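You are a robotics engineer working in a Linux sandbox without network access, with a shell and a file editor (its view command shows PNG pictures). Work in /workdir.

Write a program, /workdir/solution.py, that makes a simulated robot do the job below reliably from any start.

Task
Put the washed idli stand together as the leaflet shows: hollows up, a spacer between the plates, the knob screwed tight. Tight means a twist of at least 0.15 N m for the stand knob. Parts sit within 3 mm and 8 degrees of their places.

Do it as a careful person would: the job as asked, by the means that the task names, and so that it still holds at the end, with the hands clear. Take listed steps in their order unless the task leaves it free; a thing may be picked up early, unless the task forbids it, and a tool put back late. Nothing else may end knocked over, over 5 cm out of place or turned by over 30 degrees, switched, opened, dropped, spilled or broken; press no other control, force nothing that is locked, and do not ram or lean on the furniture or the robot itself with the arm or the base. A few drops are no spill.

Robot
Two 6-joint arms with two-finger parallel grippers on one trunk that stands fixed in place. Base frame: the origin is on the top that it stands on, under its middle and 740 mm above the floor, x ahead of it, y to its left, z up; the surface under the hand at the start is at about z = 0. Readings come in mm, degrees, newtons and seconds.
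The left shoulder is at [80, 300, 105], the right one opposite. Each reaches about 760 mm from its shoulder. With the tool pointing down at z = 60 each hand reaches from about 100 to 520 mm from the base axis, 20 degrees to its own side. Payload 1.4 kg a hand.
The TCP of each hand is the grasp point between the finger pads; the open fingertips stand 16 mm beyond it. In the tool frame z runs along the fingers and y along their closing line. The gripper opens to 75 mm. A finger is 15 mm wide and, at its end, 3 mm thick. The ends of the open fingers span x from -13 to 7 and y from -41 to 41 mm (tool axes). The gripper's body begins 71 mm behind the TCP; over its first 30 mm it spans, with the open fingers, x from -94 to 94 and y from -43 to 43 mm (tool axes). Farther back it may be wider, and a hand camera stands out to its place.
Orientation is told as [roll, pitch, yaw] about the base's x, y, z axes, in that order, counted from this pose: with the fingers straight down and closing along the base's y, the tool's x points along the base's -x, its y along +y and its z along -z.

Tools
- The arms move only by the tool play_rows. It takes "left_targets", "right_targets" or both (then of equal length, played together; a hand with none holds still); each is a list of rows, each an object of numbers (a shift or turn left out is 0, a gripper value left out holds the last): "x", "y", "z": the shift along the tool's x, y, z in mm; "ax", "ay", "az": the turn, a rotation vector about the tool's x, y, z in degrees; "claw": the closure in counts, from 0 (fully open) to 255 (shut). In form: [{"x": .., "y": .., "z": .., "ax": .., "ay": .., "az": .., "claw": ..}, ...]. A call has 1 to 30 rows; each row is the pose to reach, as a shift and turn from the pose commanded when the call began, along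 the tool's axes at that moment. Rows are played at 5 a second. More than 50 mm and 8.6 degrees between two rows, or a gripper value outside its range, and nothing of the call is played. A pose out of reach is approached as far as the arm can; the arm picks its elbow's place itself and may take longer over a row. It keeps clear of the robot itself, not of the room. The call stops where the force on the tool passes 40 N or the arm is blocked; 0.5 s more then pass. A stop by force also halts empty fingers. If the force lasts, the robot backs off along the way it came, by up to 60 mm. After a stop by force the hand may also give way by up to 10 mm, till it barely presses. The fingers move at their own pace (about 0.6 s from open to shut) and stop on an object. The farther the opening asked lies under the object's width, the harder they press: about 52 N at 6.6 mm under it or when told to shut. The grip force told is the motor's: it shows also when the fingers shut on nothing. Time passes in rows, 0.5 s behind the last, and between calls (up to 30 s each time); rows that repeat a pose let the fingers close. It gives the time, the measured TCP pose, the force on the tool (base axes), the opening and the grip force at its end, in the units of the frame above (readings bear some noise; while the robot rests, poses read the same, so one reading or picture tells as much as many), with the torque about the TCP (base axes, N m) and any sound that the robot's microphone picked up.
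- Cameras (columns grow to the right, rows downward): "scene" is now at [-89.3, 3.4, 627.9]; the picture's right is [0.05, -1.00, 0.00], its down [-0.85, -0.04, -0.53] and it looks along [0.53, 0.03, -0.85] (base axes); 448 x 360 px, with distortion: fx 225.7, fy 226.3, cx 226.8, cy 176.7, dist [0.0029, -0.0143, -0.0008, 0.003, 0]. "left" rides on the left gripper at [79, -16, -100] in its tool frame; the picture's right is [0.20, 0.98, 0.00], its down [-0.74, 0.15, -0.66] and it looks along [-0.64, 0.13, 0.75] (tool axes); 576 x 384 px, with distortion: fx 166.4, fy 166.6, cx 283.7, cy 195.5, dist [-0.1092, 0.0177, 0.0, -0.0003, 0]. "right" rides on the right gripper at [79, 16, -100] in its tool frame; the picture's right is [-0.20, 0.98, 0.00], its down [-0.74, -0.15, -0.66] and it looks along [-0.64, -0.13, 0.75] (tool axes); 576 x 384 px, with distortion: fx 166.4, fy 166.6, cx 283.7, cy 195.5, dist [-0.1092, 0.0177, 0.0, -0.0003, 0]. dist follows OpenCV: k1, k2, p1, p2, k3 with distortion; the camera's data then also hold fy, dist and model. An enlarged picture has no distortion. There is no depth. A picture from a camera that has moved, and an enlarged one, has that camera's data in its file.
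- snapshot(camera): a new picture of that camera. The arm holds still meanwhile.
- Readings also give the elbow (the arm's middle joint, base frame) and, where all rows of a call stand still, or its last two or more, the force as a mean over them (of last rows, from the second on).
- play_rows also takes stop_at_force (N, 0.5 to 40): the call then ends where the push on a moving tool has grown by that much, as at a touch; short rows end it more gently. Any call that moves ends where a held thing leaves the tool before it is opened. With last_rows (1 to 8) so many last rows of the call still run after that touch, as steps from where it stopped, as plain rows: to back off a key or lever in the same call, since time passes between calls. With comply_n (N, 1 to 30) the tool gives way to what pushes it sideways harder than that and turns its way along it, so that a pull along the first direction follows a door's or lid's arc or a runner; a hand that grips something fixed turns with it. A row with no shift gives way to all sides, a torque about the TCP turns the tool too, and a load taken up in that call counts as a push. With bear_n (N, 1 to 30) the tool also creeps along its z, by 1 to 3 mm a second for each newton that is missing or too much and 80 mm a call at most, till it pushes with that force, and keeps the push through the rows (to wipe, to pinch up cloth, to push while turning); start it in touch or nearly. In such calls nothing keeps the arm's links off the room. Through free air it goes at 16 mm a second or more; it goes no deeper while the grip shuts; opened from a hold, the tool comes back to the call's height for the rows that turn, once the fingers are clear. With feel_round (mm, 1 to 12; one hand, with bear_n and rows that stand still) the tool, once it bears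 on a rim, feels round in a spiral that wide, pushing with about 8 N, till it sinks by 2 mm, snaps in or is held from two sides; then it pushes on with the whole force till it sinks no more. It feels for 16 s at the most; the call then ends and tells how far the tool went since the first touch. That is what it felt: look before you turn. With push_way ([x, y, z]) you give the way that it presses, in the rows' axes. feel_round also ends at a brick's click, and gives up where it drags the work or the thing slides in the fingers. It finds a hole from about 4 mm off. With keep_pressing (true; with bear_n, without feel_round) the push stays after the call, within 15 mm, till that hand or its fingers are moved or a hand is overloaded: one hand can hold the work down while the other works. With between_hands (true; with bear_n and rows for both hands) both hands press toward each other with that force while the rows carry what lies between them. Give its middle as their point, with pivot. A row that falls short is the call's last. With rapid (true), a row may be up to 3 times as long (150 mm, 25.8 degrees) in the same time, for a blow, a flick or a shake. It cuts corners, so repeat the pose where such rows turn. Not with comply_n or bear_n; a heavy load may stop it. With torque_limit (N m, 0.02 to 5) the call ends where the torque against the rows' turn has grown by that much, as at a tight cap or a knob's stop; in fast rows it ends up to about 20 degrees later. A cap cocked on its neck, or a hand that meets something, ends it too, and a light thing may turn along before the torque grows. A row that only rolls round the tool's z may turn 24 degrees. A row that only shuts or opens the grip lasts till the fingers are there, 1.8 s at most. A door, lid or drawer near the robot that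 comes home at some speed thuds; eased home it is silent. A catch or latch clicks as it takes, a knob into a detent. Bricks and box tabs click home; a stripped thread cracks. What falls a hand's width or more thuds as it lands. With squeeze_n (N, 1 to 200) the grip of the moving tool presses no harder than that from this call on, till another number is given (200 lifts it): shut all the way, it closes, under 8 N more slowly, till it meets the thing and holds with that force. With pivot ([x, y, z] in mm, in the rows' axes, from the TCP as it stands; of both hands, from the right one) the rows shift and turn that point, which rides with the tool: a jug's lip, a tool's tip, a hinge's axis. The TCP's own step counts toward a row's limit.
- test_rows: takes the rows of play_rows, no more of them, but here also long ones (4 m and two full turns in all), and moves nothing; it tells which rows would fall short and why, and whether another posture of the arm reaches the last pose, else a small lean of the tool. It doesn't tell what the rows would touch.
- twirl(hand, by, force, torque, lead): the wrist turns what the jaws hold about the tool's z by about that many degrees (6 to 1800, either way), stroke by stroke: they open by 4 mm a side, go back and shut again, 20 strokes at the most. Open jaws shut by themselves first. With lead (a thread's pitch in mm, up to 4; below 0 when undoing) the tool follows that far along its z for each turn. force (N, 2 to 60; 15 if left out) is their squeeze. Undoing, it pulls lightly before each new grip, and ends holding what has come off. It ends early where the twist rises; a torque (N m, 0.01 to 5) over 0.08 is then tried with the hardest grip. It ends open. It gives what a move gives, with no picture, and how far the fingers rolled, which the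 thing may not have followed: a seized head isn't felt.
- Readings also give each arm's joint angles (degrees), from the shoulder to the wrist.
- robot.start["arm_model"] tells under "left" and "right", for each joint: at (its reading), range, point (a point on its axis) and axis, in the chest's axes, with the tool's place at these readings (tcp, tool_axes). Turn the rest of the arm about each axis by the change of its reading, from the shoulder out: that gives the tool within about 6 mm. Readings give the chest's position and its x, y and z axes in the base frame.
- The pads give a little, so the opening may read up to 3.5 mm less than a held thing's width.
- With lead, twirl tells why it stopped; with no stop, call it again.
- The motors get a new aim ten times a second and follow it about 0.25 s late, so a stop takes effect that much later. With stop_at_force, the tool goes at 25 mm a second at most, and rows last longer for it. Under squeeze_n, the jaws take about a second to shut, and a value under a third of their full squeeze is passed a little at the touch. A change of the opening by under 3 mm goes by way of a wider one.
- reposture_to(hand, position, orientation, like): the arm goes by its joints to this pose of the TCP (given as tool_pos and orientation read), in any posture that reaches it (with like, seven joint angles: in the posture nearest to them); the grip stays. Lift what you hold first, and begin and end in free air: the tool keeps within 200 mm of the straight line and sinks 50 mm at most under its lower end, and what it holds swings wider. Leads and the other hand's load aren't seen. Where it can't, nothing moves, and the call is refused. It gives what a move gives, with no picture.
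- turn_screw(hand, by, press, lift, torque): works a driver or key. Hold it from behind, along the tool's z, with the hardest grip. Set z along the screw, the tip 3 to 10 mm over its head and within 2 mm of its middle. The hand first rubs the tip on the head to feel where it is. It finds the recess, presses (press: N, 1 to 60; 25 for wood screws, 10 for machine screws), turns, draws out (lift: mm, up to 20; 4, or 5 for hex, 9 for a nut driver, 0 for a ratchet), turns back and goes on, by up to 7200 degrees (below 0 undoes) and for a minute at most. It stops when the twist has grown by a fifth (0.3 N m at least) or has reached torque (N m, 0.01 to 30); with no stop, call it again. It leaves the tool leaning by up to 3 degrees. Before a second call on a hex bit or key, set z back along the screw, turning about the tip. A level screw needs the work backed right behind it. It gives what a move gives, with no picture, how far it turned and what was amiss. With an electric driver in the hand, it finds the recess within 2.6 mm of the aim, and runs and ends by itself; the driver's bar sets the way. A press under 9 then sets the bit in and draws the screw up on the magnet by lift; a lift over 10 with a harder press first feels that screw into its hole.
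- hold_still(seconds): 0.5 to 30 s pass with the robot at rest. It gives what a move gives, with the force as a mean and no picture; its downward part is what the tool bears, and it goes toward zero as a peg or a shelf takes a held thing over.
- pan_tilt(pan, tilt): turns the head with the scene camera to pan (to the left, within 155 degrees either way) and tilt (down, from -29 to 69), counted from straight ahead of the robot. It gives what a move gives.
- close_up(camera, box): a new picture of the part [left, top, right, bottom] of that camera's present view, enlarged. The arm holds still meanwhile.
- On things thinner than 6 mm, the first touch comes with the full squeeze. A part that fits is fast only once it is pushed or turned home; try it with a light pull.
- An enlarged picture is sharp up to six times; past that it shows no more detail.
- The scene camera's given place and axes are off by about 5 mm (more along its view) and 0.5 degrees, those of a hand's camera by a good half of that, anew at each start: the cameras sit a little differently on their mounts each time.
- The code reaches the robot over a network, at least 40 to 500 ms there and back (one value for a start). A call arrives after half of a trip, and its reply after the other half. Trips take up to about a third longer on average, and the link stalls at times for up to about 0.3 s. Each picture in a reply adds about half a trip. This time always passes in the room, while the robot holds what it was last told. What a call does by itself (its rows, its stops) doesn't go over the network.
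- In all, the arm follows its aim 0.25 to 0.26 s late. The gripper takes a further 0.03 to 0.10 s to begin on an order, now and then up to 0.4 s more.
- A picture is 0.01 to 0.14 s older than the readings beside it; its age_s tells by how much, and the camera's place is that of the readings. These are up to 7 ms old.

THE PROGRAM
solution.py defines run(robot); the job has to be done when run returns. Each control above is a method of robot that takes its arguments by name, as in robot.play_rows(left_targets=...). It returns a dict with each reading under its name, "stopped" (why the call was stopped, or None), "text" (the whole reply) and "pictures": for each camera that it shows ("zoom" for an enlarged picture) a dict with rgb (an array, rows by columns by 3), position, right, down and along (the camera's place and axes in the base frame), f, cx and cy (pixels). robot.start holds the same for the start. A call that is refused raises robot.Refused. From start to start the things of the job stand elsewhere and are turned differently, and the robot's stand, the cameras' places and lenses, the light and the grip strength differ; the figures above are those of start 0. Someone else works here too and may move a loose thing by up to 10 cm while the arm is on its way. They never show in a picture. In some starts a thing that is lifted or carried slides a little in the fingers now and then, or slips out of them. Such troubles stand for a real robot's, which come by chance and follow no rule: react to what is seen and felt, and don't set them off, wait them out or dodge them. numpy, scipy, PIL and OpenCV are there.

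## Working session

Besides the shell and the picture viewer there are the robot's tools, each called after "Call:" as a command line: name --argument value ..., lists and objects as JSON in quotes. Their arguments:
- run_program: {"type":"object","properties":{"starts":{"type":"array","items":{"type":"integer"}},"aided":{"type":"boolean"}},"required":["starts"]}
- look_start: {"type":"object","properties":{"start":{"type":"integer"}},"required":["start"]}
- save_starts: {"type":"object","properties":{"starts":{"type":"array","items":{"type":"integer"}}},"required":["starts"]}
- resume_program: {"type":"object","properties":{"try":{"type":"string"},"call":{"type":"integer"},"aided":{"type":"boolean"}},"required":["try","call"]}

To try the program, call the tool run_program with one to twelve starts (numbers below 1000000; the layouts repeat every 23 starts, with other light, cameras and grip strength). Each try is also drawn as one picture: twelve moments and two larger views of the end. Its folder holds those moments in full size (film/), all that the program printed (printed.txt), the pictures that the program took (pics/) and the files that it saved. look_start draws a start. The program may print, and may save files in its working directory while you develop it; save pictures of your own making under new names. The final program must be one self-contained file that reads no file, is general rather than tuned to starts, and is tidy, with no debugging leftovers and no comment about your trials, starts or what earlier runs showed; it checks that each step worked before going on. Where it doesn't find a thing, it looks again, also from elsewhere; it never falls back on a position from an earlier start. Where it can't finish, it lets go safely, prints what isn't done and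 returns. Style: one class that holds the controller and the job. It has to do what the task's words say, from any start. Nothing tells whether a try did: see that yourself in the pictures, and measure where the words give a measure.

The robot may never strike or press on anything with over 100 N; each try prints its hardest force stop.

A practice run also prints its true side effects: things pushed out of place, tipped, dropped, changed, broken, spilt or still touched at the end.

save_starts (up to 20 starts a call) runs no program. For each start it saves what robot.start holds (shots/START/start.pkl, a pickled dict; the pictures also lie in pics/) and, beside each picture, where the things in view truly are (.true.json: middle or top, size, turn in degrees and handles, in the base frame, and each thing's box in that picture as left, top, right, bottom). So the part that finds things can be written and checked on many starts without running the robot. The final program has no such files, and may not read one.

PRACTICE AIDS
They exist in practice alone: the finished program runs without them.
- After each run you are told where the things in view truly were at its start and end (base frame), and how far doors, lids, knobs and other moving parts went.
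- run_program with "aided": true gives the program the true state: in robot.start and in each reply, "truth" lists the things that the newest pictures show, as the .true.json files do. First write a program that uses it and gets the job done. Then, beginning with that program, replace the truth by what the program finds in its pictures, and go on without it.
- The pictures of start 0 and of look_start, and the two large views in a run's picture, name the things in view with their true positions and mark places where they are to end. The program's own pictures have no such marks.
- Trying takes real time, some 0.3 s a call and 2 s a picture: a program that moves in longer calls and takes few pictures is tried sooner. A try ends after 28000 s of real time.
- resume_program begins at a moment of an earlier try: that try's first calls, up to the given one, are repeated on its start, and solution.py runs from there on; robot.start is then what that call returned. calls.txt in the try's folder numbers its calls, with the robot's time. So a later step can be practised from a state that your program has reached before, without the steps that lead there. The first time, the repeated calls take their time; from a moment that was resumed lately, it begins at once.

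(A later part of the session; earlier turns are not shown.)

```bash
cd /workdir && cat src/h_carry.py
```

```text
    # ---- carrying parts ----

    def reach(self, hand, goal, **options):
        """Moves the tool straight to goal."""
        stopped = self.line(hand, goal, **options)
        if stopped:
            raise Mishap(f'the {hand} hand was stopped: {stopped}')

    def fly(self, hand, goal):
        """Moves the tool to goal on a way that keeps clear of things."""
        joints = self.solve(hand, goal, spare=0.5)
        if joints is None:
            raise Mishap(f'the {hand} arm cannot reach where it should')
        self.follow(hand, self.route(hand, joints))

    def holds(self, hand, kind):
        return max(0.5, WIDTH[kind] - 3.6) < self.reading[hand + '_opening'] < WIDTH[kind] + 3

    def carried(self, hand):
        """The pose of the part in the hand."""
        return self.tool(hand) @ self.held[hand][1]

    def bring(self, hand, goal):
        """The tool's pose that has the part in the hand at goal."""
        return goal @ inv(self.held[hand][1])

    def see_at_hand(self, hand, kind, near):
        """Looks at a part from the hand, and at a plate from the head too where the hand cannot make it out."""
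        seen = self.see(kind, hand, near)
        return self.see(kind, 'scene', near) if seen is None and kind == 'plate' else seen

    def straddle(self, hand, goal):
        """Lowers the open fingers gently onto goal."""
        self.reach(hand, shifted(goal, 18 * UP))
        self.settle(hand, shifted(goal, 16 * UP), within=1.2, tries=2)
        self.reach(hand, shifted(goal, 2 * UP), stride=5, stop_at_force=14)
        self.settle(hand, goal, within=1.0, tries=3)

    def pick(self, hand, kind, part, grip):
        """Takes a loose part and lifts it. A grip that fails is noted, so that another is tried next time."""
        self.park(other_hand(hand))
        self.claw(hand, WIDTH[kind] + 14)
        self.spoilt.append((hand, part @ grip))
        self.fly(hand, shifted(part @ grip, 40 * UP))
        seen = self.see_at_hand(hand, kind, part)
        if seen is None or np.abs(gap(seen, part) / [1, 1, 1, 1.5, 1.5, 1.5]).max() > 7:
            self.doubtful.append(part[:3, 3])
            raise Mishap(f'the {kind} is no longer where it was')
        goal = seen @ grip
        self.straddle(hand, goal)
        closer = self.see_at_hand(hand, kind, seen)
        if closer is not None or is_upright(kind, seen):  # From close by, a fallen part may merge with its shadow.
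            seen = closer
        if seen is None or np.abs(gap(seen @ grip, self.tool(hand)) / [1, 1, 1, 2, 2, 2]).max() > 4:
            raise Mishap(f'the {kind} is not between the fingers')
        self.claw(hand, 0, squeeze_n=200)
        if not self.holds(hand, kind):
            raise Mishap(f'the fingers missed the {kind}')
        self.held[hand], self.origin = (kind, inv(self.tool(hand)) @ seen), seen
        self.loose[kind] = [other for other in self.loose[kind] if other is not part]
        self.reach(hand, shifted(goal, (self.lift_for(kind, part) - 5) * UP))
        self.check_grip(hand)
        self.spoilt.pop()

    def check_grip(self, hand):
        """Makes sure that the part is still held, and measures how it sits in the fingers."""
        kind = self.held[hand][0]
        if not self.holds(hand, kind):
            raise Mishap(f'the {kind} slipped out of the fingers')
        for camera in ('scene', hand) if kind == 'plate' else (hand,):
            seen = self.see(kind, camera, self.carried(hand), held=True)
            if seen is not None:
                pinch = apply(self.tool(hand), PAD)
                slide = np.linalg.norm(apply(seen @ inv(self.carried(hand)), pinch) - pinch)
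                self.held[hand] = (kind, inv(self.tool(hand)) @ seen) if slide < 14 else None
                if self.held[hand] is None:
                    raise Mishap(f'the {kind} slipped out of the fingers')
                return
        raise Mishap(f'the {kind} cannot be made out in the fingers')

    def hover(self, hand, target, height, staggered=False):
        """Carries the held part to a height over target. Returns the target, turned as the part is."""
        kind, grip = self.held[hand]
        target = self.aim(hand, kind, inv(grip), target, staggered)
        if target is None:
            raise Mishap(f'the {hand} arm cannot bring the {kind} to its place')
        self.fly(hand, self.bring(hand, shifted(target, height * UP)))
        return target

    def approach(self, hand, kind):
        """Carries the held part over the rod, making sure that the stand is still there. Returns the part's seat."""
        seen_from_aside = None
        for _ in range(3):
            seat = self.seat(kind)
            seat = self.hover(hand, seat, self.lift_for(kind, seat), self.is_staggered(kind))
            sights = filter(is_found, map(self.see_stand, (hand, 'scene')))
            if any(apart(seen[:3, 3], self.foot) < 5 for seen in sights):
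                return seat
            if seen_from_aside is not None and apart(seen_from_aside, self.foot) < 3:
                return seat
            seen_from_aside = self.foot
            self.hover(hand, pose(self.shoulder[hand] * [1, 1, 0] + [240, 0, 80]), 25)
            if not self.locate_stand('scene'):
                break
            self.check_grip(hand)
        raise Mishap('the stand is no longer where it was')

    def thread(self, hand, kind, seat):
        """Lowers the bore of the held part onto the rod's tip, trying a little to each side if it stays on top."""
        def over(height):
            return self.bring(hand, pose(self.foot + aside + (ROD_TOP + MOUTH[kind] + height) * UP, seat[:3, :3]))

        for ahead, sideways in ((0, 0), (0, 0), (2.5, 0), (-2.5, 0), (0, 2.5), (0, -2.5)):
            across = self.tool(hand)[:3, 1] * [1, 1, 0]
            aside = ahead * np.cross(across, UP) + sideways * across
            self.check_grip(hand)
            self.settle(hand, over(7), within=1.5, tries=2)
            if kind != 'plate' and not self.locate_stand(hand):
                self.locate_stand('scene')
            self.check_grip(hand)
            self.settle(hand, over(3), within=0.7)
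            for height in (-1, -5, -9):
                self.reach(hand, over(height), stride=2)
            self.check_grip(hand)
            if self.carried(hand)[2, 3] < self.foot[2] + ROD_TOP + MOUTH[kind] - 4:
                return
            self.reach(hand, over(14), stride=5)
        raise Mishap(f'the {kind} does not go onto the rod')

    def lower(self, hand, kind, target, rise):
        """Brings the held part straight down to target, lets go of it and lifts the hand by rise."""
        def level(height):
            return self.bring(hand, shifted(target, height * UP))

        way = self.carried(hand)[2, 3] - target[2, 3]
        for height in np.linspace(way, 5, int(way / 20) + 2)[1:] if way > 7 else ():
            self.reach(hand, level(height), stride=6)
        if kind == 'plate' or not self.on_rod(target):
            self.check_grip(hand)
        self.settle(hand, level(0.5), within=1.2, tries=3)
        if not self.holds(hand, kind) or np.linalg.norm(gap(target, self.carried(hand))[:3]) > 6:
            raise Mishap(f'the {kind} does not get down to its place')
        self.claw(hand, WIDTH[kind] + 14)
        self.held[hand] = None
        self.line(hand, shifted(self.tool(hand), rise * UP))

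    def set_down(self, hand, target):
        """Sets the held part down on the counter or a tray."""
        kind = self.held[hand][0]
        self.fly(hand, self.bring(hand, shifted(target, 35 * UP)))
        self.lower(hand, kind, target, rise=35)

    def carry_stand(self, place):
        """Lifts the stand a little by its top and sets it down at place."""
        plan, top = self.plan_carry(place), 'knob' if len(self.stack) == len(ORDER) else 'rod'
        if plan is None:
            raise Mishap('no arm has room to carry the stand')
        hand, heading, tilt = plan
        self.claw(hand, WIDTH[top] + 14)
        self.fly(hand, shifted(self.wrench(heading, tilt), 28 * UP))
        self.follow_stand(hand)
        self.straddle(hand, self.wrench(heading, tilt))
        self.claw(hand, 0, squeeze_n=200)
        start, shift = self.tool(hand), (place - self.foot) * [1, 1, 0]
        for way in (10 * UP, shift + 10 * UP, shift):
            if not self.holds(hand, top):
                raise Mishap('the stand is not between the fingers')
            self.reach(hand, shifted(start, way), stride=5)
            self.settle(hand, shifted(start, way), within=1.5, tries=4)
        self.claw(hand, WIDTH[top] + 14)
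        self.line(hand, shifted(self.tool(hand), 28 * UP))
        self.place_stand(shifted(self.top_plate(), shift))
        self.park(hand)
        if not self.locate_stand('scene'):
            raise Mishap('the stand is not where it was set down')

    # ---- checking the stand ----

    def plate_seated(self):
        """Looks whether the next plate is in its place, and if so counts it as placed."""
        seat = self.seat('plate')
        seen = self.see('plate', 'scene', seat)
        if seen is None or abs(seen[2, 3] - seat[2, 3]) > 2.5 or slope(seen) > 4:
            return False
        if self.stack and abs(yaw_of(inv(seat) @ seen)) > 5:
            return False
        self.stack.append(seen)
        self.place_stand(seen)
        return True

    def spacer_seated(self):
        """Feels whether the next spacer, which hardly shows on a plate, is in place, and if so counts it as placed."""
        seat = self.seat('spacer')
        hand, grip = self.choose('spacer', seat, seat)
        if grip is None:
            return False
        above, found = shifted(seat @ grip, self.lift_for('spacer', seat) * UP), False
        self.claw(hand, WIDTH['spacer'] + 14)
        self.fly(hand, above)
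        with suppress(Mishap):
            self.straddle(hand, seat @ grip)
            self.claw(hand, 0, squeeze_n=10)
            found = self.holds(hand, 'spacer') and np.linalg.norm(gap(seat @ grip, self.tool(hand))[:3]) < 4
        if found:
            self.stack.append(seat)
        self.claw(hand, WIDTH['spacer'] + 14)
        self.line(hand, above)
        self.park(hand)
        return found

    def knob_slack(self):
        """How far the knob on the rod stands above the top plate, as the head sees it; None if it is not there."""
        if not self.locate_stand('scene'):
            return None
        down = pose(self.foot + (self.top_deck() + BELOW['knob']) * UP)
        seen = self.see('knob', 'scene', shifted(down, KNOB_PLAY / 2 * UP))
        if seen is None:
            return None
        eye = self.camera('scene')[:3, 3]
        ray = seen[:3, 3] - eye
        point = eye + ray * ((self.foot - eye)[:2] @ ray[:2]) / (ray[:2] @ ray[:2])
        return point[2] - down[2, 3] if apart(point, self.foot) < 3 else None

    def knob_seated(self):
        """Looks whether the knob is down on the thread, and if so counts it as placed."""
        slack = self.knob_slack()
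        if slack is None or slack > KNOB_PLAY + 3.5:
            return False
        self.stack.append(self.seat('knob'))
        return True
```

```bash
cd /workdir && cat src/a_geom.py src/b_arm.py
```

```text
"""Assembles the idli stand: plates and spacers onto the rod in turn, then the knob, screwed tight."""
import re
from contextlib import contextmanager, suppress
from itertools import islice, product, takewhile

import cv2
import numpy as np
from scipy.optimize import least_squares
from scipy.spatial.transform import Rotation

HANDS = ('left', 'right')
JOINTS = [0, 1, 3, 4, 5, 6]  # the readings that belong to a real joint
DOWN = np.diag([-1.0, 1.0, -1.0])  # the tool's axes with the fingers straight down
UP = np.array([0.0, 0.0, 1.0])
PARK = np.array([0.0, -45.0, 105.0, 15.0, 90.0, 0.0])  # a posture out of the head's view
STIFFNESS = np.array([80.0, 80.0, 80.0, 10.0, 10.0, 10.0])  # of the joints, in N m / rad
PAD = np.array([1.5, 0.0, 9.0])  # where the fingers pinch, in the tool's frame
COUNTER = (-60.0, -780.0), (640.0, 780.0)  # the corners of the area that is searched

ORDER = ('plate', 'spacer') * 3 + ('plate', 'knob')  # as in the leaflet, where each plate is turned 45 degrees on
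ATTEMPTS = 8  # at one step
HOVER = 14.0  # the gap over the rod's tip at which parts are carried
PRESS = 24.0  # N on the stand while the knob is tightened
TWIST, AMPLE_TWIST = 0.25, 0.75  # readings in N m that show a tight knob, with and without the stand slipping round

# Sizes of the things in mm. A plate's frame lies in the middle of its deck, its x through a hollow; the frames of a
# spacer and of the knob lie at half their height. BELOW is a part's depth under its frame, MOUTH that of its bore's
# lower end, WIDTH its size between the fingers and HOLD the height over its frame at which it is pinched.
PLATE_R, DECK, RIM = 80.0, 13.7, 10.3
BELOW = {'foot': 0.0, 'plate': DECK, 'spacer': 12.0, 'knob': 19.5}
MOUTH = {'plate': 3.0, 'spacer': 12.0, 'knob': 19.5}
WIDTH = {'plate': 3.0, 'spacer': 18.0, 'knob': 34.0, 'rod': 8.0}
HOLD = {'spacer': 8.0, 'knob': 9.0}
ROD_TOP, PITCH = 131.0, 1.25
FIRST_DECK, STOREY, KNOB_PLAY = 32.7, 27.0, 7.6
TRAY_FLOOR, LEAFLET, LEAFLET_LEAN = 4.0, 420.0, 35.0
STEAM_HOLES = np.array([[r * np.cos(a + k * np.pi / 2), r * np.sin(a + k * np.pi / 2), 0.0] for k in range(4)
                        for r, a in ((54, np.pi / 4), (67, np.pi / 4 - 0.1), (67, np.pi / 4 + 0.1))])

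# The other parts as convex pieces: the rings (radius, height) that bound a piece, the number of points taken on
# its outline, and whether it is known to be darker inside. SHARP is the contrast that counts as a clear edge,
# SURE the share of the outline that must show for a part to count as seen.
SHAPES = {'foot': [([(59.8, 8)], 48, False), ([(9, 29)], 8, False), ([(2.75, 130.5)], 8, False)],
          'spacer': [([(8.5, -12), (9, -11.5), (9, 11.5), (8.5, 12)], 36, False),
                     ([(8.6, 12)], 18, False), ([(5.2, 12)], 18, True)],
          'knob': [([(14.2, -0.4), (16.4, 1.5), (16.4, 14.5), (12, 17.5), (7.4, 19)], 44, True),
                   ([(10.8, -19.5), (10.8, -0.4)], 28, True)]}
SHARP = {'foot': 0.06, 'spacer': 0.06, 'knob': 0.15}
SURE = {'foot': 0.55, 'spacer': 0.58, 'knob': 0.42}
SURE_FROM_HAND = {'foot': 0.55, 'spacer': 0.45, 'knob': 0.35}


def other_hand(hand):
    return HANDS[1 - HANDS.index(hand)]


def behind(point, eye, distance):
    """The place on the counter that lies this far behind a point, as seen from the eye."""
    return (point + distance * (point - eye) / apart(point, eye)) * [1, 1, 0]


def is_found(thing):
    return thing is not None


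def rot(vector):
    """The rotation matrix of a rotation vector in degrees."""
    return cv2.Rodrigues(np.radians(np.asarray(vector, float)))[0]


def rotvec(matrix):
    return np.degrees(cv2.Rodrigues(np.ascontiguousarray(matrix))[0].ravel())


def pose(position, rotation=np.eye(3)):
    frame = np.eye(4)
    frame[:3, :3], frame[:3, 3] = rotation, position
    return frame


def inv(frame):
    return pose(-frame[:3, :3].T @ frame[:3, 3], frame[:3, :3].T)


def apply(frame, points):
    return np.asarray(points, float) @ frame[:3, :3].T + frame[:3, 3]


def nudge(frame, step):
    """The frame shifted by step[:3] and turned about its own origin by step[3:]."""
    return pose(frame[:3, 3] + step[:3], rot(step[3:6]) @ frame[:3, :3])


def shifted(frame, shift):
    return pose(frame[:3, 3] + shift, frame[:3, :3])


def turned(frame, angle):
    """The frame turned about its own z."""
    return frame @ pose([0, 0, 0], rot([0, 0, angle]))


def spun(frame, angle):
    """The frame turned about the vertical through its origin."""
    return nudge(frame, np.array([0, 0, 0, 0, 0, angle]))


def slope(frame):
    """The angle between the frame's z and straight up."""
    return float(np.degrees(np.arccos(np.clip(frame[2, 2], -1, 1))))


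def gap(goal, frame):
    """The step that nudges frame onto goal."""
    return np.r_[goal[:3, 3] - frame[:3, 3], rotvec(goal[:3, :3] @ frame[:3, :3].T)]


def yaw_of(frame):
    return np.degrees(np.arctan2(frame[1, 0], frame[0, 0]))


def wrap(angle, period):
    return (angle + period / 2) % period - period / 2


def apart(a, b):
    """The level distance between two points."""
    return float(np.hypot(a[0] - b[0], a[1] - b[1]))


def ring(radius, height=0.0, count=24):
    angle = np.arange(count) * 2 * np.pi / count
    return np.c_[radius * np.cos(angle), radius * np.sin(angle), np.full(count, float(height))]


def footing(kind, rotation):
    """The height of a part's frame over the floor that it rests on when it is turned like this."""
    if kind == 'plate':
        return DECK
    points = np.vstack([ring(*sizes) for rings, _, _ in SHAPES[kind] for sizes in rings])
    return max(0.0, -(points @ rotation[2]).min())


def lean_of(kind, frame):
    """How far a part is from standing upright; a spacer may stand on either end."""
    return min(slope(frame), 180 - slope(frame)) if kind == 'spacer' else slope(frame)


def is_upright(kind, frame):
    return kind == 'plate' or slope(frame) < 15


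def attitude(heading, tilt=0.0, lean=0.0):
    """Tool axes with the fingers tilted from straight down toward the heading, and leant sideways."""
    return rot([0, 0, heading]) @ rot([0, -tilt, 0]) @ rot([lean, 0, 0]) @ DOWN


def camera_frame(picture):
    axes = np.column_stack([picture['right'], picture['down'], picture['along']])
    return pose(picture['position'], Rotation.from_matrix(axes).as_matrix())


def pixels(picture, points):
    """Where points, given in the camera's frame, show in the picture."""
    depth = np.maximum(points[..., 2], 1.0)
    x, y = points[..., 0] / depth, points[..., 1] / depth
    if 'dist' in picture:
        k1, k2 = picture['dist'][:2]
        square = np.minimum(x * x + y * y, 9.0)
        x, y = (v * (1 + square * (k1 + square * k2)) for v in (x, y))
    return np.stack([picture['f'] * x + picture['cx'], picture.get('fy', picture['f']) * y + picture['cy']], -1)


def pinhole(picture):
    """The matrix that takes a direction in the base frame to its pixel."""
    lens = np.array([[picture['f'], 0, picture['cx']], [0, picture['f'], picture['cy']], [0, 0, 1]])
    return lens @ picture['frame'][:3, :3].T


def project(picture, points):
    return pixels(picture, apply(inv(picture['frame']), points))


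def on_plane(picture, frame, places, height):
    """Where the rays through these pixels meet the plane z = height, for a camera at frame."""
    rays = np.c_[(places - [picture['cx'], picture['cy']]) / picture['f'], np.ones(len(places))] @ frame[:3, :3].T
    return frame[:3, 3] + rays * ((height - frame[2, 3]) / rays[:, 2])[:, None]


def sample(image, places):
    places = places.astype(np.float32)
    return cv2.remap(image, places[..., 0], places[..., 1], cv2.INTER_LINEAR)


class Mishap(Exception):
    """A step went wrong and may be tried anew."""


class IdliStand:
    """The controller and the job. Poses are 4 x 4 matrices in the base frame, in mm and degrees."""

    def __init__(self, robot):
        self.robot = robot
        self.reading = robot.start
        self.links = {hand: self.read_links(hand) for hand in HANDS}
        self.shoulder = {hand: self.links[hand]['point'][0] for hand in HANDS}
        self.lens = robot.start['pictures']
        self.mount = {hand: inv(self.told_tool(hand)) @ camera_frame(self.lens[hand]) for hand in HANDS}
        self.head = camera_frame(self.lens['scene'])
        self.head_error = np.eye(4)
        self.parked = {hand: apply(self.chain(hand, PARK)[0], [0, 0, -90]) for hand in HANDS}
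        self.error = {hand: np.zeros(24) for hand in HANDS}  # of the arm's seat, joint zeros, sag and camera
        self.calibrated = False
        self.view = None  # the head's last panorama
        self.bounds = []  # the walls and the leaflet, each as a frame and a width
        self.verdicts = {}  # whether the robot allows a pose
        self.spoilt = []  # grips that have failed
        self.doubtful = []  # places where a hand has not found what the head saw
        self.loose = {'plate': [], 'spacer': [], 'knob': []}
        self.held = {hand: None for hand in HANDS}  # the kind of the part and its pose in the tool's frame
        self.origin = None  # where the held part was taken from
        self.foot = None  # the place of the stand
        self.home = None  # the place that it came from, while it is set aside
        self.stack = []  # the poses of the parts that are on the rod
        self.slack = KNOB_PLAY  # the way that the knob has still to go
        self.tight = False

    # ---- kinematics ----

    def read_links(self, hand):
        model = self.robot.start['arm_model'][hand]
        chest = np.array(self.robot.start['chest position'])
        axes = np.array(model['axis'])[JOINTS]
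        return {'at': np.array(model['at'])[JOINTS], 'range': np.array(model['range'])[JOINTS],
                'point': np.array(model['point'])[JOINTS] + chest,
                'axis': axes / np.linalg.norm(axes, axis=1)[:, None],
                'tool': pose(np.array(model['tcp']) + chest,
                             Rotation.from_matrix(np.array(model['tool_axes']).T).as_matrix())}

    def chain(self, hand, joints):
        """The tool's pose as the robot reckons it, with each joint's axis and a point on it."""
        links, frame, axes, points = self.links[hand], np.eye(4), [], []
        for axis, point, angle in zip(links['axis'], links['point'], joints - links['at']):
            axes.append(frame[:3, :3] @ axis)
            points.append(apply(frame, point))
            turn = rot(axis * angle)
            frame = frame @ pose(point - turn @ point, turn)
        return frame @ links['tool'], np.array(axes), np.array(points)

    def true_tool(self, hand, joints, error=None):
        """The tool's pose with the errors of the arm's seat, its joints' zeros and their sag put right."""
        error = self.error[hand] if error is None else error
        tool, axes, points = self.chain(hand, joints)
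        lever = np.sum(np.cross(UP, apply(tool, [0, 0, -120]) - points) * axes, axis=1) / 100
        seat = pose(self.shoulder[hand])
        return nudge(seat, error[:6]) @ inv(seat) @ self.chain(hand, joints + error[6:12] + error[12:18] * lever)[0]

    def true_camera(self, hand, joints, error=None):
        error = self.error[hand] if error is None else error
        return self.true_tool(hand, joints, error) @ nudge(self.mount[hand], error[18:])

    def jacobian(self, hand, joints):
        tool, axes, points = self.chain(hand, joints)
        return np.vstack([np.radians(np.cross(axes, tool[:3, 3] - points)).T, axes.T])

    def solve(self, hand, goal, seed=None, spare=2.0):
        """Joint readings that bring the tool to goal, or None if that leaves less than spare to a joint's end."""
        joints = np.array([0.0, 10, 95, 60, 90, 0]) if seed is None else np.array(seed)
        for _ in range(30):
            miss = gap(goal, self.true_tool(hand, joints))
            if np.abs(miss).max() < 0.02:
                joints[[0, 5]] = wrap(joints[[0, 5]], 360)
                return joints if self.spare(hand, joints) >= spare else None
            jacobian = self.jacobian(hand, joints)
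            step = np.linalg.solve(jacobian.T @ jacobian + 1e-3 * np.eye(6), jacobian.T @ miss)
            joints = joints + step * min(1.0, 25 / np.abs(step).max())
        return None

    def spare(self, hand, joints):
        """The least angle that is left to the end of a joint or to a straight elbow."""
        low, high = self.links[hand]['range'].T
        return min(np.minimum(joints - low, high - joints).min(), joints[2] - 22)

    def told_tool(self, hand):
        turn = Rotation.from_euler('xyz', self.reading[hand + '_orientation'], degrees=True).as_matrix()
        return pose(self.reading[hand + '_tool_pos'], turn @ DOWN)

    def joints(self, hand, told=None):
        """The joint readings, refined by the finer reading of the tool's pose."""
        joints = np.array(self.reading[hand + '_joint angles'])[JOINTS]
        miss = gap(self.told_tool(hand) if told is None else told, self.chain(hand, joints)[0])
        weight = np.array([1, 1, 1, 2, 2, 2])
        jacobian = self.jacobian(hand, joints) * weight[:, None]
        return joints + np.linalg.solve(jacobian.T @ jacobian + 0.5 * np.eye(6), jacobian.T @ (miss * weight))

    def tool(self, hand):
        return self.true_tool(hand, self.joints(hand))

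    def bearing(self, hand, point):
        """The direction from the arm's shoulder to a point."""
        return np.degrees(np.arctan2(point[1] - self.shoulder[hand][1], point[0] - self.shoulder[hand][0]))

    # ---- moving ----

    def call(self, control, **arguments):
        try:
            reply = getattr(self.robot, control)(**arguments)
        except self.robot.Refused as refusal:
            raise Mishap(f'the robot refused a call: {refusal}') from refusal
        if 'left_tool_pos' in reply:
            self.reading = reply
        return reply

    def rows(self, hand, postures, since=None):
        """The argument that gives one row for each posture, counted from the present one or from since."""
        start = inv(self.told_tool(hand) if since is None else self.chain(hand, since)[0])
        steps = [gap(start @ self.chain(hand, joints)[0], np.eye(4)) for joints in postures]
        return {hand + '_targets': [dict(zip(('x', 'y', 'z', 'ax', 'ay', 'az'), map(float, step))) for step in steps]}

    def play(self, hand, postures, since=None, **options):
        """Plays one row for each posture. Returns why it was stopped, or None."""
        for first in range(0, len(postures), 30):
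            rows = self.rows(hand, postures[first:first + 30], postures[first - 1] if first else since)
            reply = self.call('play_rows', **rows, **options)
            if reply['stopped'] or 'out of reach' in reply['text']:
                return reply['stopped'] or 'out of reach'
        return None

    def sweep(self, hand, postures, stride=36.0):
        """Rows along straight lines in joint space through the postures, eased in and out."""
        fine = np.vstack([np.linspace(a, b, 30) for a, b in zip(postures, postures[1:])])
        tools = [self.chain(hand, joints)[0] for joints in fine]
        steps = np.array([gap(b, a) for a, b in zip(tools, tools[1:])])
        cost = np.maximum(np.linalg.norm(steps[:, :3], axis=1) / stride, np.linalg.norm(steps[:, 3:], axis=1) / 7.5)
        way = np.r_[0, np.cumsum(cost + 1e-9)]
        count = int(np.ceil(way[-1])) + 2
        pace = np.minimum(1.0, 0.4 * np.minimum(np.arange(1, count + 1), np.arange(count, 0, -1)))
        return [np.array([np.interp(mark, way, column) for column in fine.T])
                for mark in np.cumsum(pace) / pace.sum() * way[-1]]

    def line(self, hand, goal, stride=12.0, **options):
        """Tries to move the tool straight to goal. Returns why it was stopped, or None."""
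        joints, start = self.joints(hand), self.tool(hand)
        step = gap(goal, start)
        count = int(max(np.linalg.norm(step[:3]) / stride, np.linalg.norm(step[3:]) / 6)) + 1
        postures = []
        for part in np.arange(1, count + 1) / count:
            joints = self.solve(hand, nudge(start, step * part), joints, spare=-1.0)
            if joints is None:
                return 'out of reach'
            postures.append(joints)
        return self.play(hand, postures, **options)

    def settle(self, hand, goal, within=0.6, tries=5):
        """Creeps up to goal against the joints' friction. Returns the distance that is left."""
        for attempt in range(tries + 1):
            miss = gap(goal, self.tool(hand))
            left = max(np.linalg.norm(miss[:3]), 0.7 * np.linalg.norm(miss[3:]))
            if left < within or attempt == tries or self.line(hand, goal):
                return left

    def claw(self, hand, opening, **options):
        """Sets the fingers to an opening in mm and returns the opening that they come to."""
        row = {'claw': int(round(255 * (1 - np.clip(opening, 0, 75) / 75)))}
        return self.call('play_rows', **{hand + '_targets': [row, row]}, **options)[hand + '_opening']

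    # ---- pictures ----

    def camera(self, name):
        return self.head @ self.head_error if name == 'scene' else self.true_camera(name, self.joints(name))

    def enlarge(self, name, box):
        """An enlarged picture, with the camera's corrected pose under 'frame'."""
        picture = dict(self.call('close_up', camera=name, box=[int(round(v)) for v in box])['pictures']['zoom'])
        picture['told'] = camera_frame(picture)
        if name == 'scene':
            picture['frame'] = picture['told'] @ self.head_error
        else:
            picture['joints'] = self.joints(name, picture['told'] @ inv(self.mount[name]))
            picture['frame'] = self.true_camera(name, picture['joints'])
        picture['colour'] = picture['rgb'].astype(np.float32)
        picture['grey'] = picture['colour'].mean(axis=2)
        return picture

    def look(self, name, points):
        """An enlarged picture of the part of the view that holds these points."""
        full = np.array(self.lens[name]['rgb'].shape[1::-1], float)
        places = np.clip(pixels(self.lens[name], apply(inv(self.camera(name)), points)), 0, full)
        low, high = places.min(axis=0), places.max(axis=0)
        size = full * np.clip(((high - low) / full).max(), 1 / 6, 1)
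        corner = np.clip((low + high - size) / 2, 0, full - size)
        return self.enlarge(name, np.r_[corner, corner + size])

    def panorama(self, name, low, high, zoom):
        """Enlarged pictures of the counter between two corners, joined to one that looks straight down."""
        eye, step = self.camera(name)[:3, 3], 0.8
        view = {'frame': pose(eye, rot([0, 0, -90]) @ rot([180, 0, 0])), 'f': eye[2] / step,
                'cx': (high[1] - eye[1]) / step, 'cy': (high[0] - eye[0]) / step}
        size = int((high[1] - low[1]) / step), int((high[0] - low[0]) / step)
        full = np.array(self.lens[name]['rgb'].shape[1::-1], float)
        ground = np.mgrid[low[0]:high[0]:30j, low[1]:high[1]:60j, 0:1].reshape(3, -1).T
        places = pixels(self.lens[name], apply(inv(self.camera(name)), ground))
        places = places[((places > 0) & (places < full)).all(axis=1)]
        tile = full / zoom
        first, last = np.minimum(places.min(axis=0), full - tile), np.maximum(places.max(axis=0) - tile, 0)
        counts = np.ceil(np.maximum(last - first, 0) / (0.9 * tile)).astype(int) + 1
        total = np.zeros((size[1], size[0], 4), np.float32)
        for index in np.ndindex(*counts):
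            corner = first + (last - first) * index / np.maximum(counts - 1, 1)
            if ((places > corner) & (places < corner + tile)).all(axis=1).any():
                picture = self.enlarge(name, np.r_[corner, corner + tile])
                height, width = picture['grey'].shape
                weight = np.outer(np.hanning(height), np.hanning(width)).astype(np.float32)[..., None]
                warp = pinhole(view) @ np.linalg.inv(pinhole(picture))
                total += cv2.warpPerspective(np.dstack([picture['colour'] * weight, weight]), warp, size)
        view['colour'] = total[..., :3] / np.maximum(total[..., 3:], 1e-12)
        view['grey'] = view['colour'].mean(axis=2)
        return view
```

```bash
cd /workdir && cat src/c_plan.py src/d_plate.py src/e_shape.py
```

```text
    # ---- keeping clear ----

    def mounts(self):
        """The head's pole and the arms' seats, as upright cylinders: x, y, radius, top."""
        rows = [[0, 0, 40, 600], [0, 0, 55, 25]]
        for hand in HANDS:
            x, y = self.shoulder[hand][:2]
            rows += [[x, y, 60, 140], [x, y - 65, 40, 12], [x, y + 65, 40, 12]]
        return rows

    def obstacles(self, ignore=()):
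        """Everything that stands on the counter, as upright cylinders: x, y, radius, top."""
        def counts(thing):
            return not any(thing is other for other in ignore)

        rows = self.mounts()
        for kind, radius, top in (('plate', PLATE_R, RIM), ('spacer', 10, 12), ('knob', 18, 20)):
            for frame in filter(counts, self.loose[kind]):
                lean = np.hypot(*frame[:2, 2])
                rows.append([*frame[:2, 3], radius + 5 * lean, frame[2, 3] + top + radius * lean * (kind == 'plate')])
        if self.foot is not None and counts(self.foot):
            rows += [[*self.foot[:2], 60, 12], [*self.foot[:2], 30, 22], [*self.foot[:2], 10, ROD_TOP]]
            if self.stack and counts(self.top_plate()):
                rows.append([*self.foot[:2], PLATE_R, self.top_plate()[2, 3] + RIM])
            if len(self.stack) == len(ORDER):
                rows.append([*self.foot[:2], 18, self.top_deck() + self.slack + 2 * BELOW['knob']])
        return np.array(rows, float)

    def hull(self, hand, opening, loaded=True):
        """Balls (x, y, z, radius) in the tool's frame that outline the gripper and what it holds."""
        balls = [[x, side * (opening / 2 + y), 16 - back, 0]
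                 for back, thick in ((0, 3), (6, 5), (12, 6.5), (20, 9), (30, 13), (45, 20), (60, 28), (75, 30))
                 for x in np.linspace(max(-4 - 1.15 * back, -94), 7, 2 + back // 9)
                 for y in (0, thick) for side in (-1, 1)]
        balls += [[x, y, -86, 15] for x in (-80, -56, -32, -8) for y in (-30, 0, 30)]
        balls += [[-44, 0, z, 35] for z in (-120, -160)] + [[*self.mount[hand][:3, 3], 24], [30, 0, -120, 12]]
        if loaded and self.held[hand] is not None:
            kind, grip = self.held[hand]
            if kind == 'plate':
                points = np.vstack([ring(PLATE_R, count=32)] + [ring(r, -DECK, 20) for r in (0, 15, 30, 45, 60)])
                balls += list(np.c_[apply(grip, points), np.full(len(points), 2.0)])
            else:
                balls.append([*grip[:3, 3], 15 if kind == 'spacer' else 24])
        return np.array(balls, float)

    def clearance(self, hand, joints, hull, obstacles, floor=11.0):
        """The least distance of hand, wrist and elbow from the things, the floor, the bounds and the other hand."""
        balls = np.vstack([np.c_[apply(self.true_tool(hand, joints), hull[:, :3]), hull[:, 3]],
                           np.c_[self.chain(hand, joints)[2][2:5], [62, 50, 50]]])
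        out = np.linalg.norm(balls[:, None, :2] - obstacles[:, :2], axis=2) - obstacles[:, 2]
        over = balls[:, None, 2] - obstacles[:, 3]
        things = np.hypot(np.maximum(out, 0), np.maximum(over, 0)) + np.minimum(np.maximum(out, over), 0)
        room = np.minimum(things.min(axis=1), balls[:, 2] - floor)
        room = np.minimum(room, np.linalg.norm(balls[:, :3] - self.parked[other_hand(hand)], axis=1) - 140)
        for board, width in self.bounds:
            local = apply(inv(board), balls[:, :3])
            room = np.minimum(room, np.maximum(-local[:, 0], np.abs(local[:, 1]) - width / 2))
        return (room - balls[:, 3]).min()

    def in_sight(self, hand, tool, point):
        """Whether the plates on the stand leave the hand's camera a view of a point on or beside them."""
        if not self.stack or self.foot is None or point[2] > FIRST_DECK - DECK:
            return True
        ray = np.linspace(apply(tool, self.mount[hand][:3, 3]), point, 40)
        over_stand = np.linalg.norm(ray[:, :2] - self.foot[:2], axis=1) < PLATE_R + 3
        return not np.any(over_stand & (ray[:, 2] > FIRST_DECK - 5) & (ray[:, 2] < self.top_deck() + RIM + 3))

    def raised(self, hand, joints, height):
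        """A posture with the tool lifted to this height, drawn in toward the arm as far as that needs."""
        tool = self.true_tool(hand, joints)
        inward = -rot([0, 0, self.bearing(hand, tool[:3, 3])])[:, 0]
        for draw, tilt in ((0, 0), (0, 8), (30, 8), (60, 14), (100, 20), (150, 25)):
            shift = draw * inward + max(0.0, height - tool[2, 3]) * UP
            found = self.solve(hand, nudge(tool, np.r_[shift, tilt * np.cross(UP, inward)]), joints)
            if found is not None:
                return found
        return joints

    def short_rows(self, hand, postures):
        """The numbers of the rows at which the robot, which keeps clear of its own body, would fall short."""
        verdict = self.call('test_rows', **self.rows(hand, postures))['text'].split('(')[0]
        return [int(number) for number in re.findall(r'\d+', verdict)]

    def allows(self, hand, tool):
        """Whether the robot lets the hand come down to this pose."""
        key = hand, *np.round(tool[:3].ravel(), 1)
        if key not in self.verdicts:
            low = self.solve(hand, shifted(tool, -3 * UP), spare=0.5)
            if low is None:
                return False
            high = self.raised(hand, low, 150)
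            postures = [*np.linspace(self.joints(hand), high, 12)[1:], *np.linspace(high, low, 6)[1:]]
            self.verdicts[key] = len(postures) not in self.short_rows(hand, postures)
        return self.verdicts[key]

    def ways(self, hand, start, goal):
        """Yields lists of postures by way of which the arm may get from start to goal, the simplest first."""
        yield []
        lifts = [(self.raised(hand, start, first), self.raised(hand, goal, second))
                 for first, second in ((110, 110), (110, 200), (200, 200), (230, 230))]
        for up, over in lifts:
            yield from ([up], [over], [up, over])
        swings = 0.0, (start[0] + goal[0]) / 2, goal[0], start[0]
        for bend, swing in product(((-5, 95, 65), (-20, 105, 45), (5, 80, 45)), swings):
            via = np.array([swing, *bend, 90, 0])
            yield from ([via], [lifts[0][0], via, lifts[0][1]], [lifts[2][0], via, lifts[2][1]])

    def route(self, hand, goal, margin=22.0):
        """The postures, from the present one to goal, of the way that best keeps clear of things; or None."""
        start = self.joints(hand)
        hull, obstacles = self.hull(hand, self.reading[hand + '_opening']), self.obstacles()
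        ends = np.array([[self.clearance(hand, joints, hull, obstacles)] for joints in (start, goal)])
        best, least = None, 12.0
        for way in self.ways(hand, start, goal):
            stops = [start, *way, goal]
            fine = np.vstack([np.linspace(a, b, int(np.abs(b - a).max() / 2.5) + 2) for a, b in zip(stops, stops[1:])])
            near = np.array([np.abs(fine - joints).max(axis=1) for joints in (start, goal)])
            needs = np.minimum(margin, (ends - 2 + 0.3 * near).min(axis=0))
            lacks = list(takewhile(lambda lack: lack < least, (
                need - self.clearance(hand, joints, hull, obstacles) for need, joints in zip(needs, fine))))
            if len(lacks) == len(fine) and not self.short_rows(hand, fine[::-(len(fine) // 30 + 1)][::-1]):
                best, least = stops, max(lacks)
                if least <= 0:
                    break
        return best

    def follow(self, hand, route):
        if route is None:
            raise Mishap(f'the {hand} arm finds no clear way')
        stopped = self.play(hand, self.sweep(hand, route))
        if stopped:
            raise Mishap(f'the {hand} arm was stopped on its way: {stopped}')

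    def is_parked(self, hand):
        return np.abs(self.joints(hand) - PARK).max() <= 5

    def park(self, *hands):
        for hand in hands:
            if not self.is_parked(hand):
                self.follow(hand, self.route(hand, PARK))

    # ---- finding plates ----

    @staticmethod
    def dark_spots(picture, size):
        """The middles of small dark ellipses of up to about size pixels across."""
        grey = cv2.GaussianBlur(picture['grey'], (0, 0), 0.7)
        width = 2 * int(np.clip(size, 4, 25)) + 1
        around = cv2.morphologyEx(grey, cv2.MORPH_CLOSE, cv2.getStructuringElement(cv2.MORPH_ELLIPSE, (width, width)))
        count, labels, boxes, middles = cv2.connectedComponentsWithStats((grey < 0.6 * around).astype(np.uint8))
        spots = []
        for index in range(1, count):
            x, y, w, h, area = boxes[index]
            if 4 <= area <= width ** 2 and min(x, y) > 0 and x + w < grey.shape[1] and y + h < grey.shape[0]:
                spread = np.linalg.eigvalsh(np.cov(np.nonzero(labels[y:y + h, x:x + w] == index)) + np.eye(2) / 12)
                if area > 0.88 * 4 * np.pi * np.sqrt(spread.prod()) and spread[1] < 30 * spread[0]:
                    spots.append(middles[index])
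        return np.array(spots).reshape(-1, 2)

    @staticmethod
    def centre_spots(picture, plate, holes, spots):
        """Moves each spot to the weighted middle of its steam hole."""
        grid = np.stack(np.meshgrid(*[np.linspace(-4.5, 4.5, 31)] * 2), -1)
        radius = np.linalg.norm(grid, axis=2)
        border = (radius > 3.7) & (radius < 4.6)
        terms = np.dstack([grid, np.ones_like(radius)])
        centred = []
        for hole, spot in zip(holes, spots):
            scale = project(picture, apply(plate, hole + np.eye(3)[:2])) - project(picture, apply(plate, hole))
            for _ in range(3):
                patch = sample(picture['grey'], spot + grid @ scale)
                deck = terms @ np.linalg.lstsq(terms[border], patch[border], rcond=None)[0]
                weight = np.clip(0.85 - patch / np.maximum(deck, 1), 1e-9, 0.4) * (radius < 4)
                spot = spot + (grid * weight[..., None]).sum(axis=(0, 1)) / weight.sum() @ scale
            centred.append(spot)
        return np.array(centred)

    def fit_plate(self, picture, spots, guess):
        """The pose of a plate from its steam holes, beginning at guess, and the number of holes; or None."""
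        plate = guess
        for reach in (7, 6, 4, 2, 1.2):
            flat = on_plane(picture, inv(plate) @ picture['frame'], spots, 0)
            distance = np.linalg.norm(STEAM_HOLES[:, None] - flat, axis=2)
            nearest = distance.argmin(axis=1)
            seen = (distance.min(axis=1) < reach) & (distance.argmin(axis=0)[nearest] == np.arange(12))
            if seen.sum() < 5:
                return None
            holes, places = STEAM_HOLES[seen], spots[nearest[seen]]
            plate = nudge(guess, least_squares(
                lambda step: np.r_[(project(picture, apply(nudge(guess, step), holes)) - places).ravel(), step[3:] / 8],
                np.zeros(6), loss='soft_l1').x)
        places = self.centre_spots(picture, plate, holes, places)
        fit = least_squares(lambda step: (project(picture, apply(nudge(plate, step), holes)) - places).ravel(),
                            np.zeros(6), loss='cauchy', f_scale=0.2)
        good = np.linalg.norm(fit.fun.reshape(-1, 2), axis=1) < 0.6
        groups = len(set(np.flatnonzero(seen)[good] // 3))
        return (nudge(plate, fit.x), int(good.sum())) if good.sum() >= 6 and groups >= 3 else None

    def find_plates(self, picture, near, reach):
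        """All plates whose middles lie within reach of the frame near and about parallel to it."""
        camera = inv(near) @ picture['frame']
        spots = self.dark_spots(picture, 7 * picture['f'] / max(np.linalg.norm(camera[:3, 3]) - 70, 60))
        model = STEAM_HOLES[:, 0] + 1j * STEAM_HOLES[:, 1]
        plates = []
        while len(spots) >= 6:
            flat = on_plane(picture, camera, spots, 0) @ [1, 1j, 0]
            spots, flat = spots[abs(flat) < reach + 90], flat[abs(flat) < reach + 90]
            span = model[3:] - model[:3, None]
            turn = (flat - flat[:, None]) / span[..., None, None]
            middle = flat[:, None] - turn * model[:3, None, None, None]
            likely = (abs(abs(turn) - 1) < 0.22) & (abs(middle) < reach)
            turn, middle = turn[likely], middle[likely]
            if not len(turn):
                break
            miss = np.array([abs((turn * hole + middle)[:, None] - flat).min(axis=1) for hole in model])
            fits = []
            for index in np.argsort(-np.exp(-(miss / 4) ** 2).sum(axis=0))[:6]:
                place = camera[:3, 3] + ([middle[index].real, middle[index].imag, 0] - camera[:3, 3]) / abs(turn[index])
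                fit = self.fit_plate(picture, spots, near @ pose(place, rot([0, 0, np.angle(turn[index], True)])))
                fits += [fit] if fit else []
                if fit and fit[1] >= 9:
                    break
            if not fits:
                break
            plate = max(fits, key=lambda fit: fit[1])[0]
            plates.append(turned(plate, -90 * round(yaw_of(inv(near) @ plate) / 90)))
            spots = spots[np.linalg.norm(on_plane(picture, inv(plates[-1]) @ picture['frame'], spots, 0), axis=1) > 75]
        return plates

    def see_plate(self, camera, near, reach=30.0):
        """Looks at the plate that should be about at the frame near. Returns its pose, or None."""
        picture = self.look(camera, apply(near, ring(72 + reach / 3)))
        plates = self.find_plates(picture, near, reach)
        return min(plates, key=lambda plate: np.linalg.norm(gap(plate, near)[:3]), default=None)

    # ---- calibration ----

    def level_head(self):
        """Corrects the scene camera's height and lean, so that the plates on the trays lie level."""
        seen = [inv(self.camera('scene')) @ plate for plate in self.loose['plate']]

        def corrected(step):
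            return nudge(self.head, np.array([0, 0, step[0], step[1], step[2], 0]))

        def misses(step):
            plates = np.array([corrected(step) @ plate for plate in seen])
            return np.r_[(plates[:, 2, 3] - TRAY_FLOOR - DECK) / 0.3, np.degrees(plates[:, :2, 2]).ravel() / 0.1]

        step = least_squares(misses, np.zeros(3), loss='soft_l1').x
        step = least_squares(misses, step, loss='cauchy').x
        self.head_error = inv(self.head) @ corrected(step)
        self.loose['plate'] = [self.camera('scene') @ plate for plate in seen]

    def view_posture(self, hand, point, turn, tilt, lean, distance):
        """A posture from which the hand's camera sees the point beside the fingers, or None."""
        axes = attitude(self.bearing(hand, point) + turn, tilt, lean)
        tool = pose(point - axes @ (distance * np.array([-0.25, 0, 0.97]) + self.mount[hand][:3, 3]), axes)
        joints = self.solve(hand, tool, spare=4)
        if joints is None or self.clearance(hand, joints, self.hull(hand, 20), self.obstacles()) < 35:
            return None
        return joints if self.in_sight(hand, tool, point) and self.allows(hand, tool) else None

    def view_plates(self, hand):
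        """Looks at the nearest plates from many sides. Returns the joint readings and true camera pose of each view."""
        views = []
        plates = sorted(self.loose['plate'], key=lambda plate: apart(plate[:3, 3], self.shoulder[hand]))[:3]
        self.claw(hand, 16)
        for index, turn, tilt, lean in (
                (0, -75, 12, 0), (0, -30, 35, 0), (0, 0, 3, 0), (0, 75, 12, 0), (1, 60, 20, -15),
                (1, 0, 35, 0), (1, -10, 5, 12), (1, -70, 20, 10), (2, 0, 35, 0), (0, 35, 25, 15)):
            plate = plates[index % len(plates)]
            joints = next(filter(is_found, (
                self.view_posture(hand, plate[:3, 3], turn * part, tilt + more, lean, distance)
                for part, more, distance in ((1, 0, 200), (1, 8, 200), (0.6, 8, 220), (0.6, 12, 260)))), None)
            route = None if joints is None else self.route(hand, joints, margin=35)
            if route is None:
                continue
            self.follow(hand, route)
            picture = self.look(hand, apply(plate, ring(92)))
            for seen in self.find_plates(picture, plate, 35)[:1]:
                views.append((picture['joints'], plate @ inv(seen) @ picture['frame']))
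        return views

    def calibrate(self, hand):
        """Fits the errors of an arm and its camera to plates that the head has placed. Returns whether they fit."""
        views = self.view_plates(hand)
        spread = np.array([10, 10, 5, 0.4, 0.8, 0.5, 0.4, 0.6, 0.6, 3, 3, 4,
                           0.01, 0.15, 0.15, 0.4, 0.4, 0.01, 3, 3, 5, 0.3, 0.3, 0.3])
        usual = np.zeros(24)
        usual[15:17] = 0.4
        noise = np.array([0.3, 0.3, 0.3, 0.08, 0.08, 0.08])

        def misses(error):
            return np.r_[np.ravel([gap(camera, self.true_camera(hand, joints, error)) / noise
                                   for joints, camera in views]), (error - usual) / spread]

        fit = least_squares(misses, usual, loss='soft_l1', f_scale=2.0, x_scale=spread)
        self.error[hand] = fit.x
        worst = np.abs(fit.fun[:-24]).reshape(-1, 6).max(axis=1, initial=0)
        return len(views) >= 5 and np.sum(worst > 5) <= 1

    # ---- finding the foot, the spacers and the knob ----

    @staticmethod
    def gradients(picture, blur):
        """The steps in brightness and in two hues along x and y, as logarithms of their ratios."""
        known = picture.setdefault('gradients', {})
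        if blur not in known:
            mix = np.float32([[1 / 3, 1 / 3, 1 / 3], [1, -1, 0], [0, -1, 1]]) * 2.5 * blur
            logs = cv2.GaussianBlur(np.log(picture['colour'] + 12) @ mix.T, (0, 0), blur)
            known[blur] = np.gradient(logs, axis=1), np.gradient(logs, axis=0)
        return known[blur]

    @staticmethod
    def outline(picture, kind, frame):
        """Points on a part's visible edges, in its frame, with their outward normals in the picture and shades."""
        eye = apply(inv(frame), picture['frame'][:3, 3])
        flip = np.array([1, -1, -1]) if kind == 'spacer' and eye[2] < 0 else np.ones(3)
        face = (abs(eye[2]) - BELOW[kind]) / np.linalg.norm(eye)
        pieces = []
        for rings, count, shade in SHAPES[kind]:
            if kind == 'spacer' and len(rings) == 1:  # An end face shows less the more it is seen edge on.
                count = 2 * int(count / 2 * np.clip(3 * face - 0.4, 0, 1))
                if count < 4:
                    continue
            points = np.vstack([ring(*sizes, 40) for sizes in rings]) * flip
            places = project(picture, apply(frame, points)).astype(np.float32)
            loop = cv2.convexHull(places, returnPoints=False).ravel()
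            loop = np.r_[loop, loop[0]]
            way = np.r_[0, np.cumsum(np.linalg.norm(np.diff(places[loop], axis=0), axis=1))]
            marks = np.linspace(0, way[-1], count, endpoint=False)
            edge, after, before = (
                np.column_stack([np.interp((marks + more) % way[-1], way, values) for values in source.T])
                for source, more in ((points[loop], 0), (places[loop], 1), (places[loop], -1)))
            normals = (after - before) @ [[0, -1], [1, 0]]
            normals /= np.linalg.norm(normals, axis=1)[:, None] + 1e-9
            pieces.append((np.c_[edge, normals, np.full(len(edge), shade)], (after + before) / 2 + normals,
                           places[loop] if len(rings) > 1 else None))

        def is_hidden(place, own):
            return any(body is not None and body is not own and cv2.pointPolygonTest(body, tuple(place), False) >= 0
                       for _, _, body in pieces)

        rows = np.array([row for piece, outside, own in pieces for row, place in zip(piece, outside)
                         if own is None or not is_hidden(place, own)])
        return rows[:, :3], rows[:, 3:5], rows[:, 5]

    def contrast(self, picture, blur, places, normals, shades):
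        """How strong an edge of the expected way runs through each place, less the edges across it."""
        dx, dy = (sample(image, places) for image in self.gradients(picture, blur))
        nx, ny = normals[:, :1], normals[:, 1:]
        along, across = dx * nx + dy * ny, dy * nx - dx * ny
        return np.where(shades, along[..., 0], np.linalg.norm(along, axis=-1)) - 0.7 * np.linalg.norm(across, axis=-1)

    @staticmethod
    def scale(picture, frame):
        """Pixels to the mm at a frame."""
        return picture['f'] / max(apply(inv(picture['frame']), frame[:3, 3])[2], 30.0)

    def match(self, picture, kind, near, reach, step=1.5):
        """The level shift of the frame near, within reach, at which the part's outline fits best, and its score."""
        points, normals, shades = self.outline(picture, kind, near)
        span = np.arange(-reach, reach + 0.1, step)
        shifts = np.stack(np.meshgrid(span, span, 0), -1).reshape(-1, 3)
        places = project(picture, apply(near, points))
        moves = project(picture, near[:3, 3] + shifts) - project(picture, near[:3, 3])
        blur = max(1.0, round(0.6 * step * self.scale(picture, near)))
        strength = self.contrast(picture, blur, places + moves[:, None], normals, shades)
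        scores = np.tanh(strength / SHARP[kind]).mean(axis=1)
        return shifted(near, shifts[scores.argmax()]), float(scores.max())

    def fit_shape(self, picture, kind, guess, spread):
        """Draws a part's outline onto the edges nearby. Returns its pose and the share of the outline that is seen.

        spread tells how far the pose may stray from the guess: its shifts in mm and its turns in degrees."""
        scale, step = self.scale(picture, guess), np.zeros(6)
        blur = max(1.0, round(0.25 * scale))
        for reach in (2.5, 1.5, 1.0, 0.8):
            frame = nudge(guess, step)
            points, normals, shades = self.outline(picture, kind, frame)
            offsets = np.linspace(-1, 1, 31)[:, None] * max(reach * scale, 2.0)
            places = project(picture, apply(frame, points))
            strength = self.contrast(picture, blur, places + offsets[..., None] * normals, normals, shades).clip(0)
            peak = (strength * np.exp(-(offsets / offsets.max()) ** 2)).argmax(axis=0)
            weight = strength ** 4 * (np.abs(offsets - offsets[peak, 0]) < 1.5 * blur) + 1e-12
            found = places + normals * ((weight * offsets).sum(axis=0) / weight.sum(axis=0))[:, None]
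            trust = np.tanh(strength[peak, np.arange(len(peak))] / SHARP[kind])

            def misses(step):
                miss = np.sum((project(picture, apply(nudge(guess, step), points)) - found) * normals, axis=1)
                miss = miss / (0.4 + 0.12 * scale)
                return np.r_[0.2 * trust * np.sign(miss) * np.sqrt(np.log1p(miss ** 2)), step / spread]

            step = least_squares(misses, step, method='lm').x
        frame = nudge(guess, step)
        points, normals, shades = self.outline(picture, kind, frame)
        places = project(picture, apply(frame, points))[None]
        return frame, float(np.tanh(self.contrast(picture, blur, places, normals, shades) / SHARP[kind]).mean())

    def find_shape(self, picture, kind, near, reach, held=False):
        """The pose of a part that should be within reach of the frame near, and how well its outline fits there."""
        ray = near[:3, 3] - picture['frame'][:3, 3]
        ray /= np.linalg.norm(ray)
        level = self.match(picture, kind, near, reach, step=1.0)[0]
        if held:
            level = shifted(level, ray * (ray @ (near - level)[:3, 3]))
            starts = [near] + [shifted(level, depth * ray) for depth in (-4, 0, 4)]
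            spread = [2, 2, 2, 4, 4, 4]
        else:
            starts = [level]
            spread = [5, 5, 1] + [0.2 if slope(near) < 10 else 8] * 3
        return max((self.fit_shape(picture, kind, start, np.array(spread)) for start in starts),
                   key=lambda fit: fit[1] - 0.01 * np.linalg.norm(gap(fit[0], near)[:3]))
```

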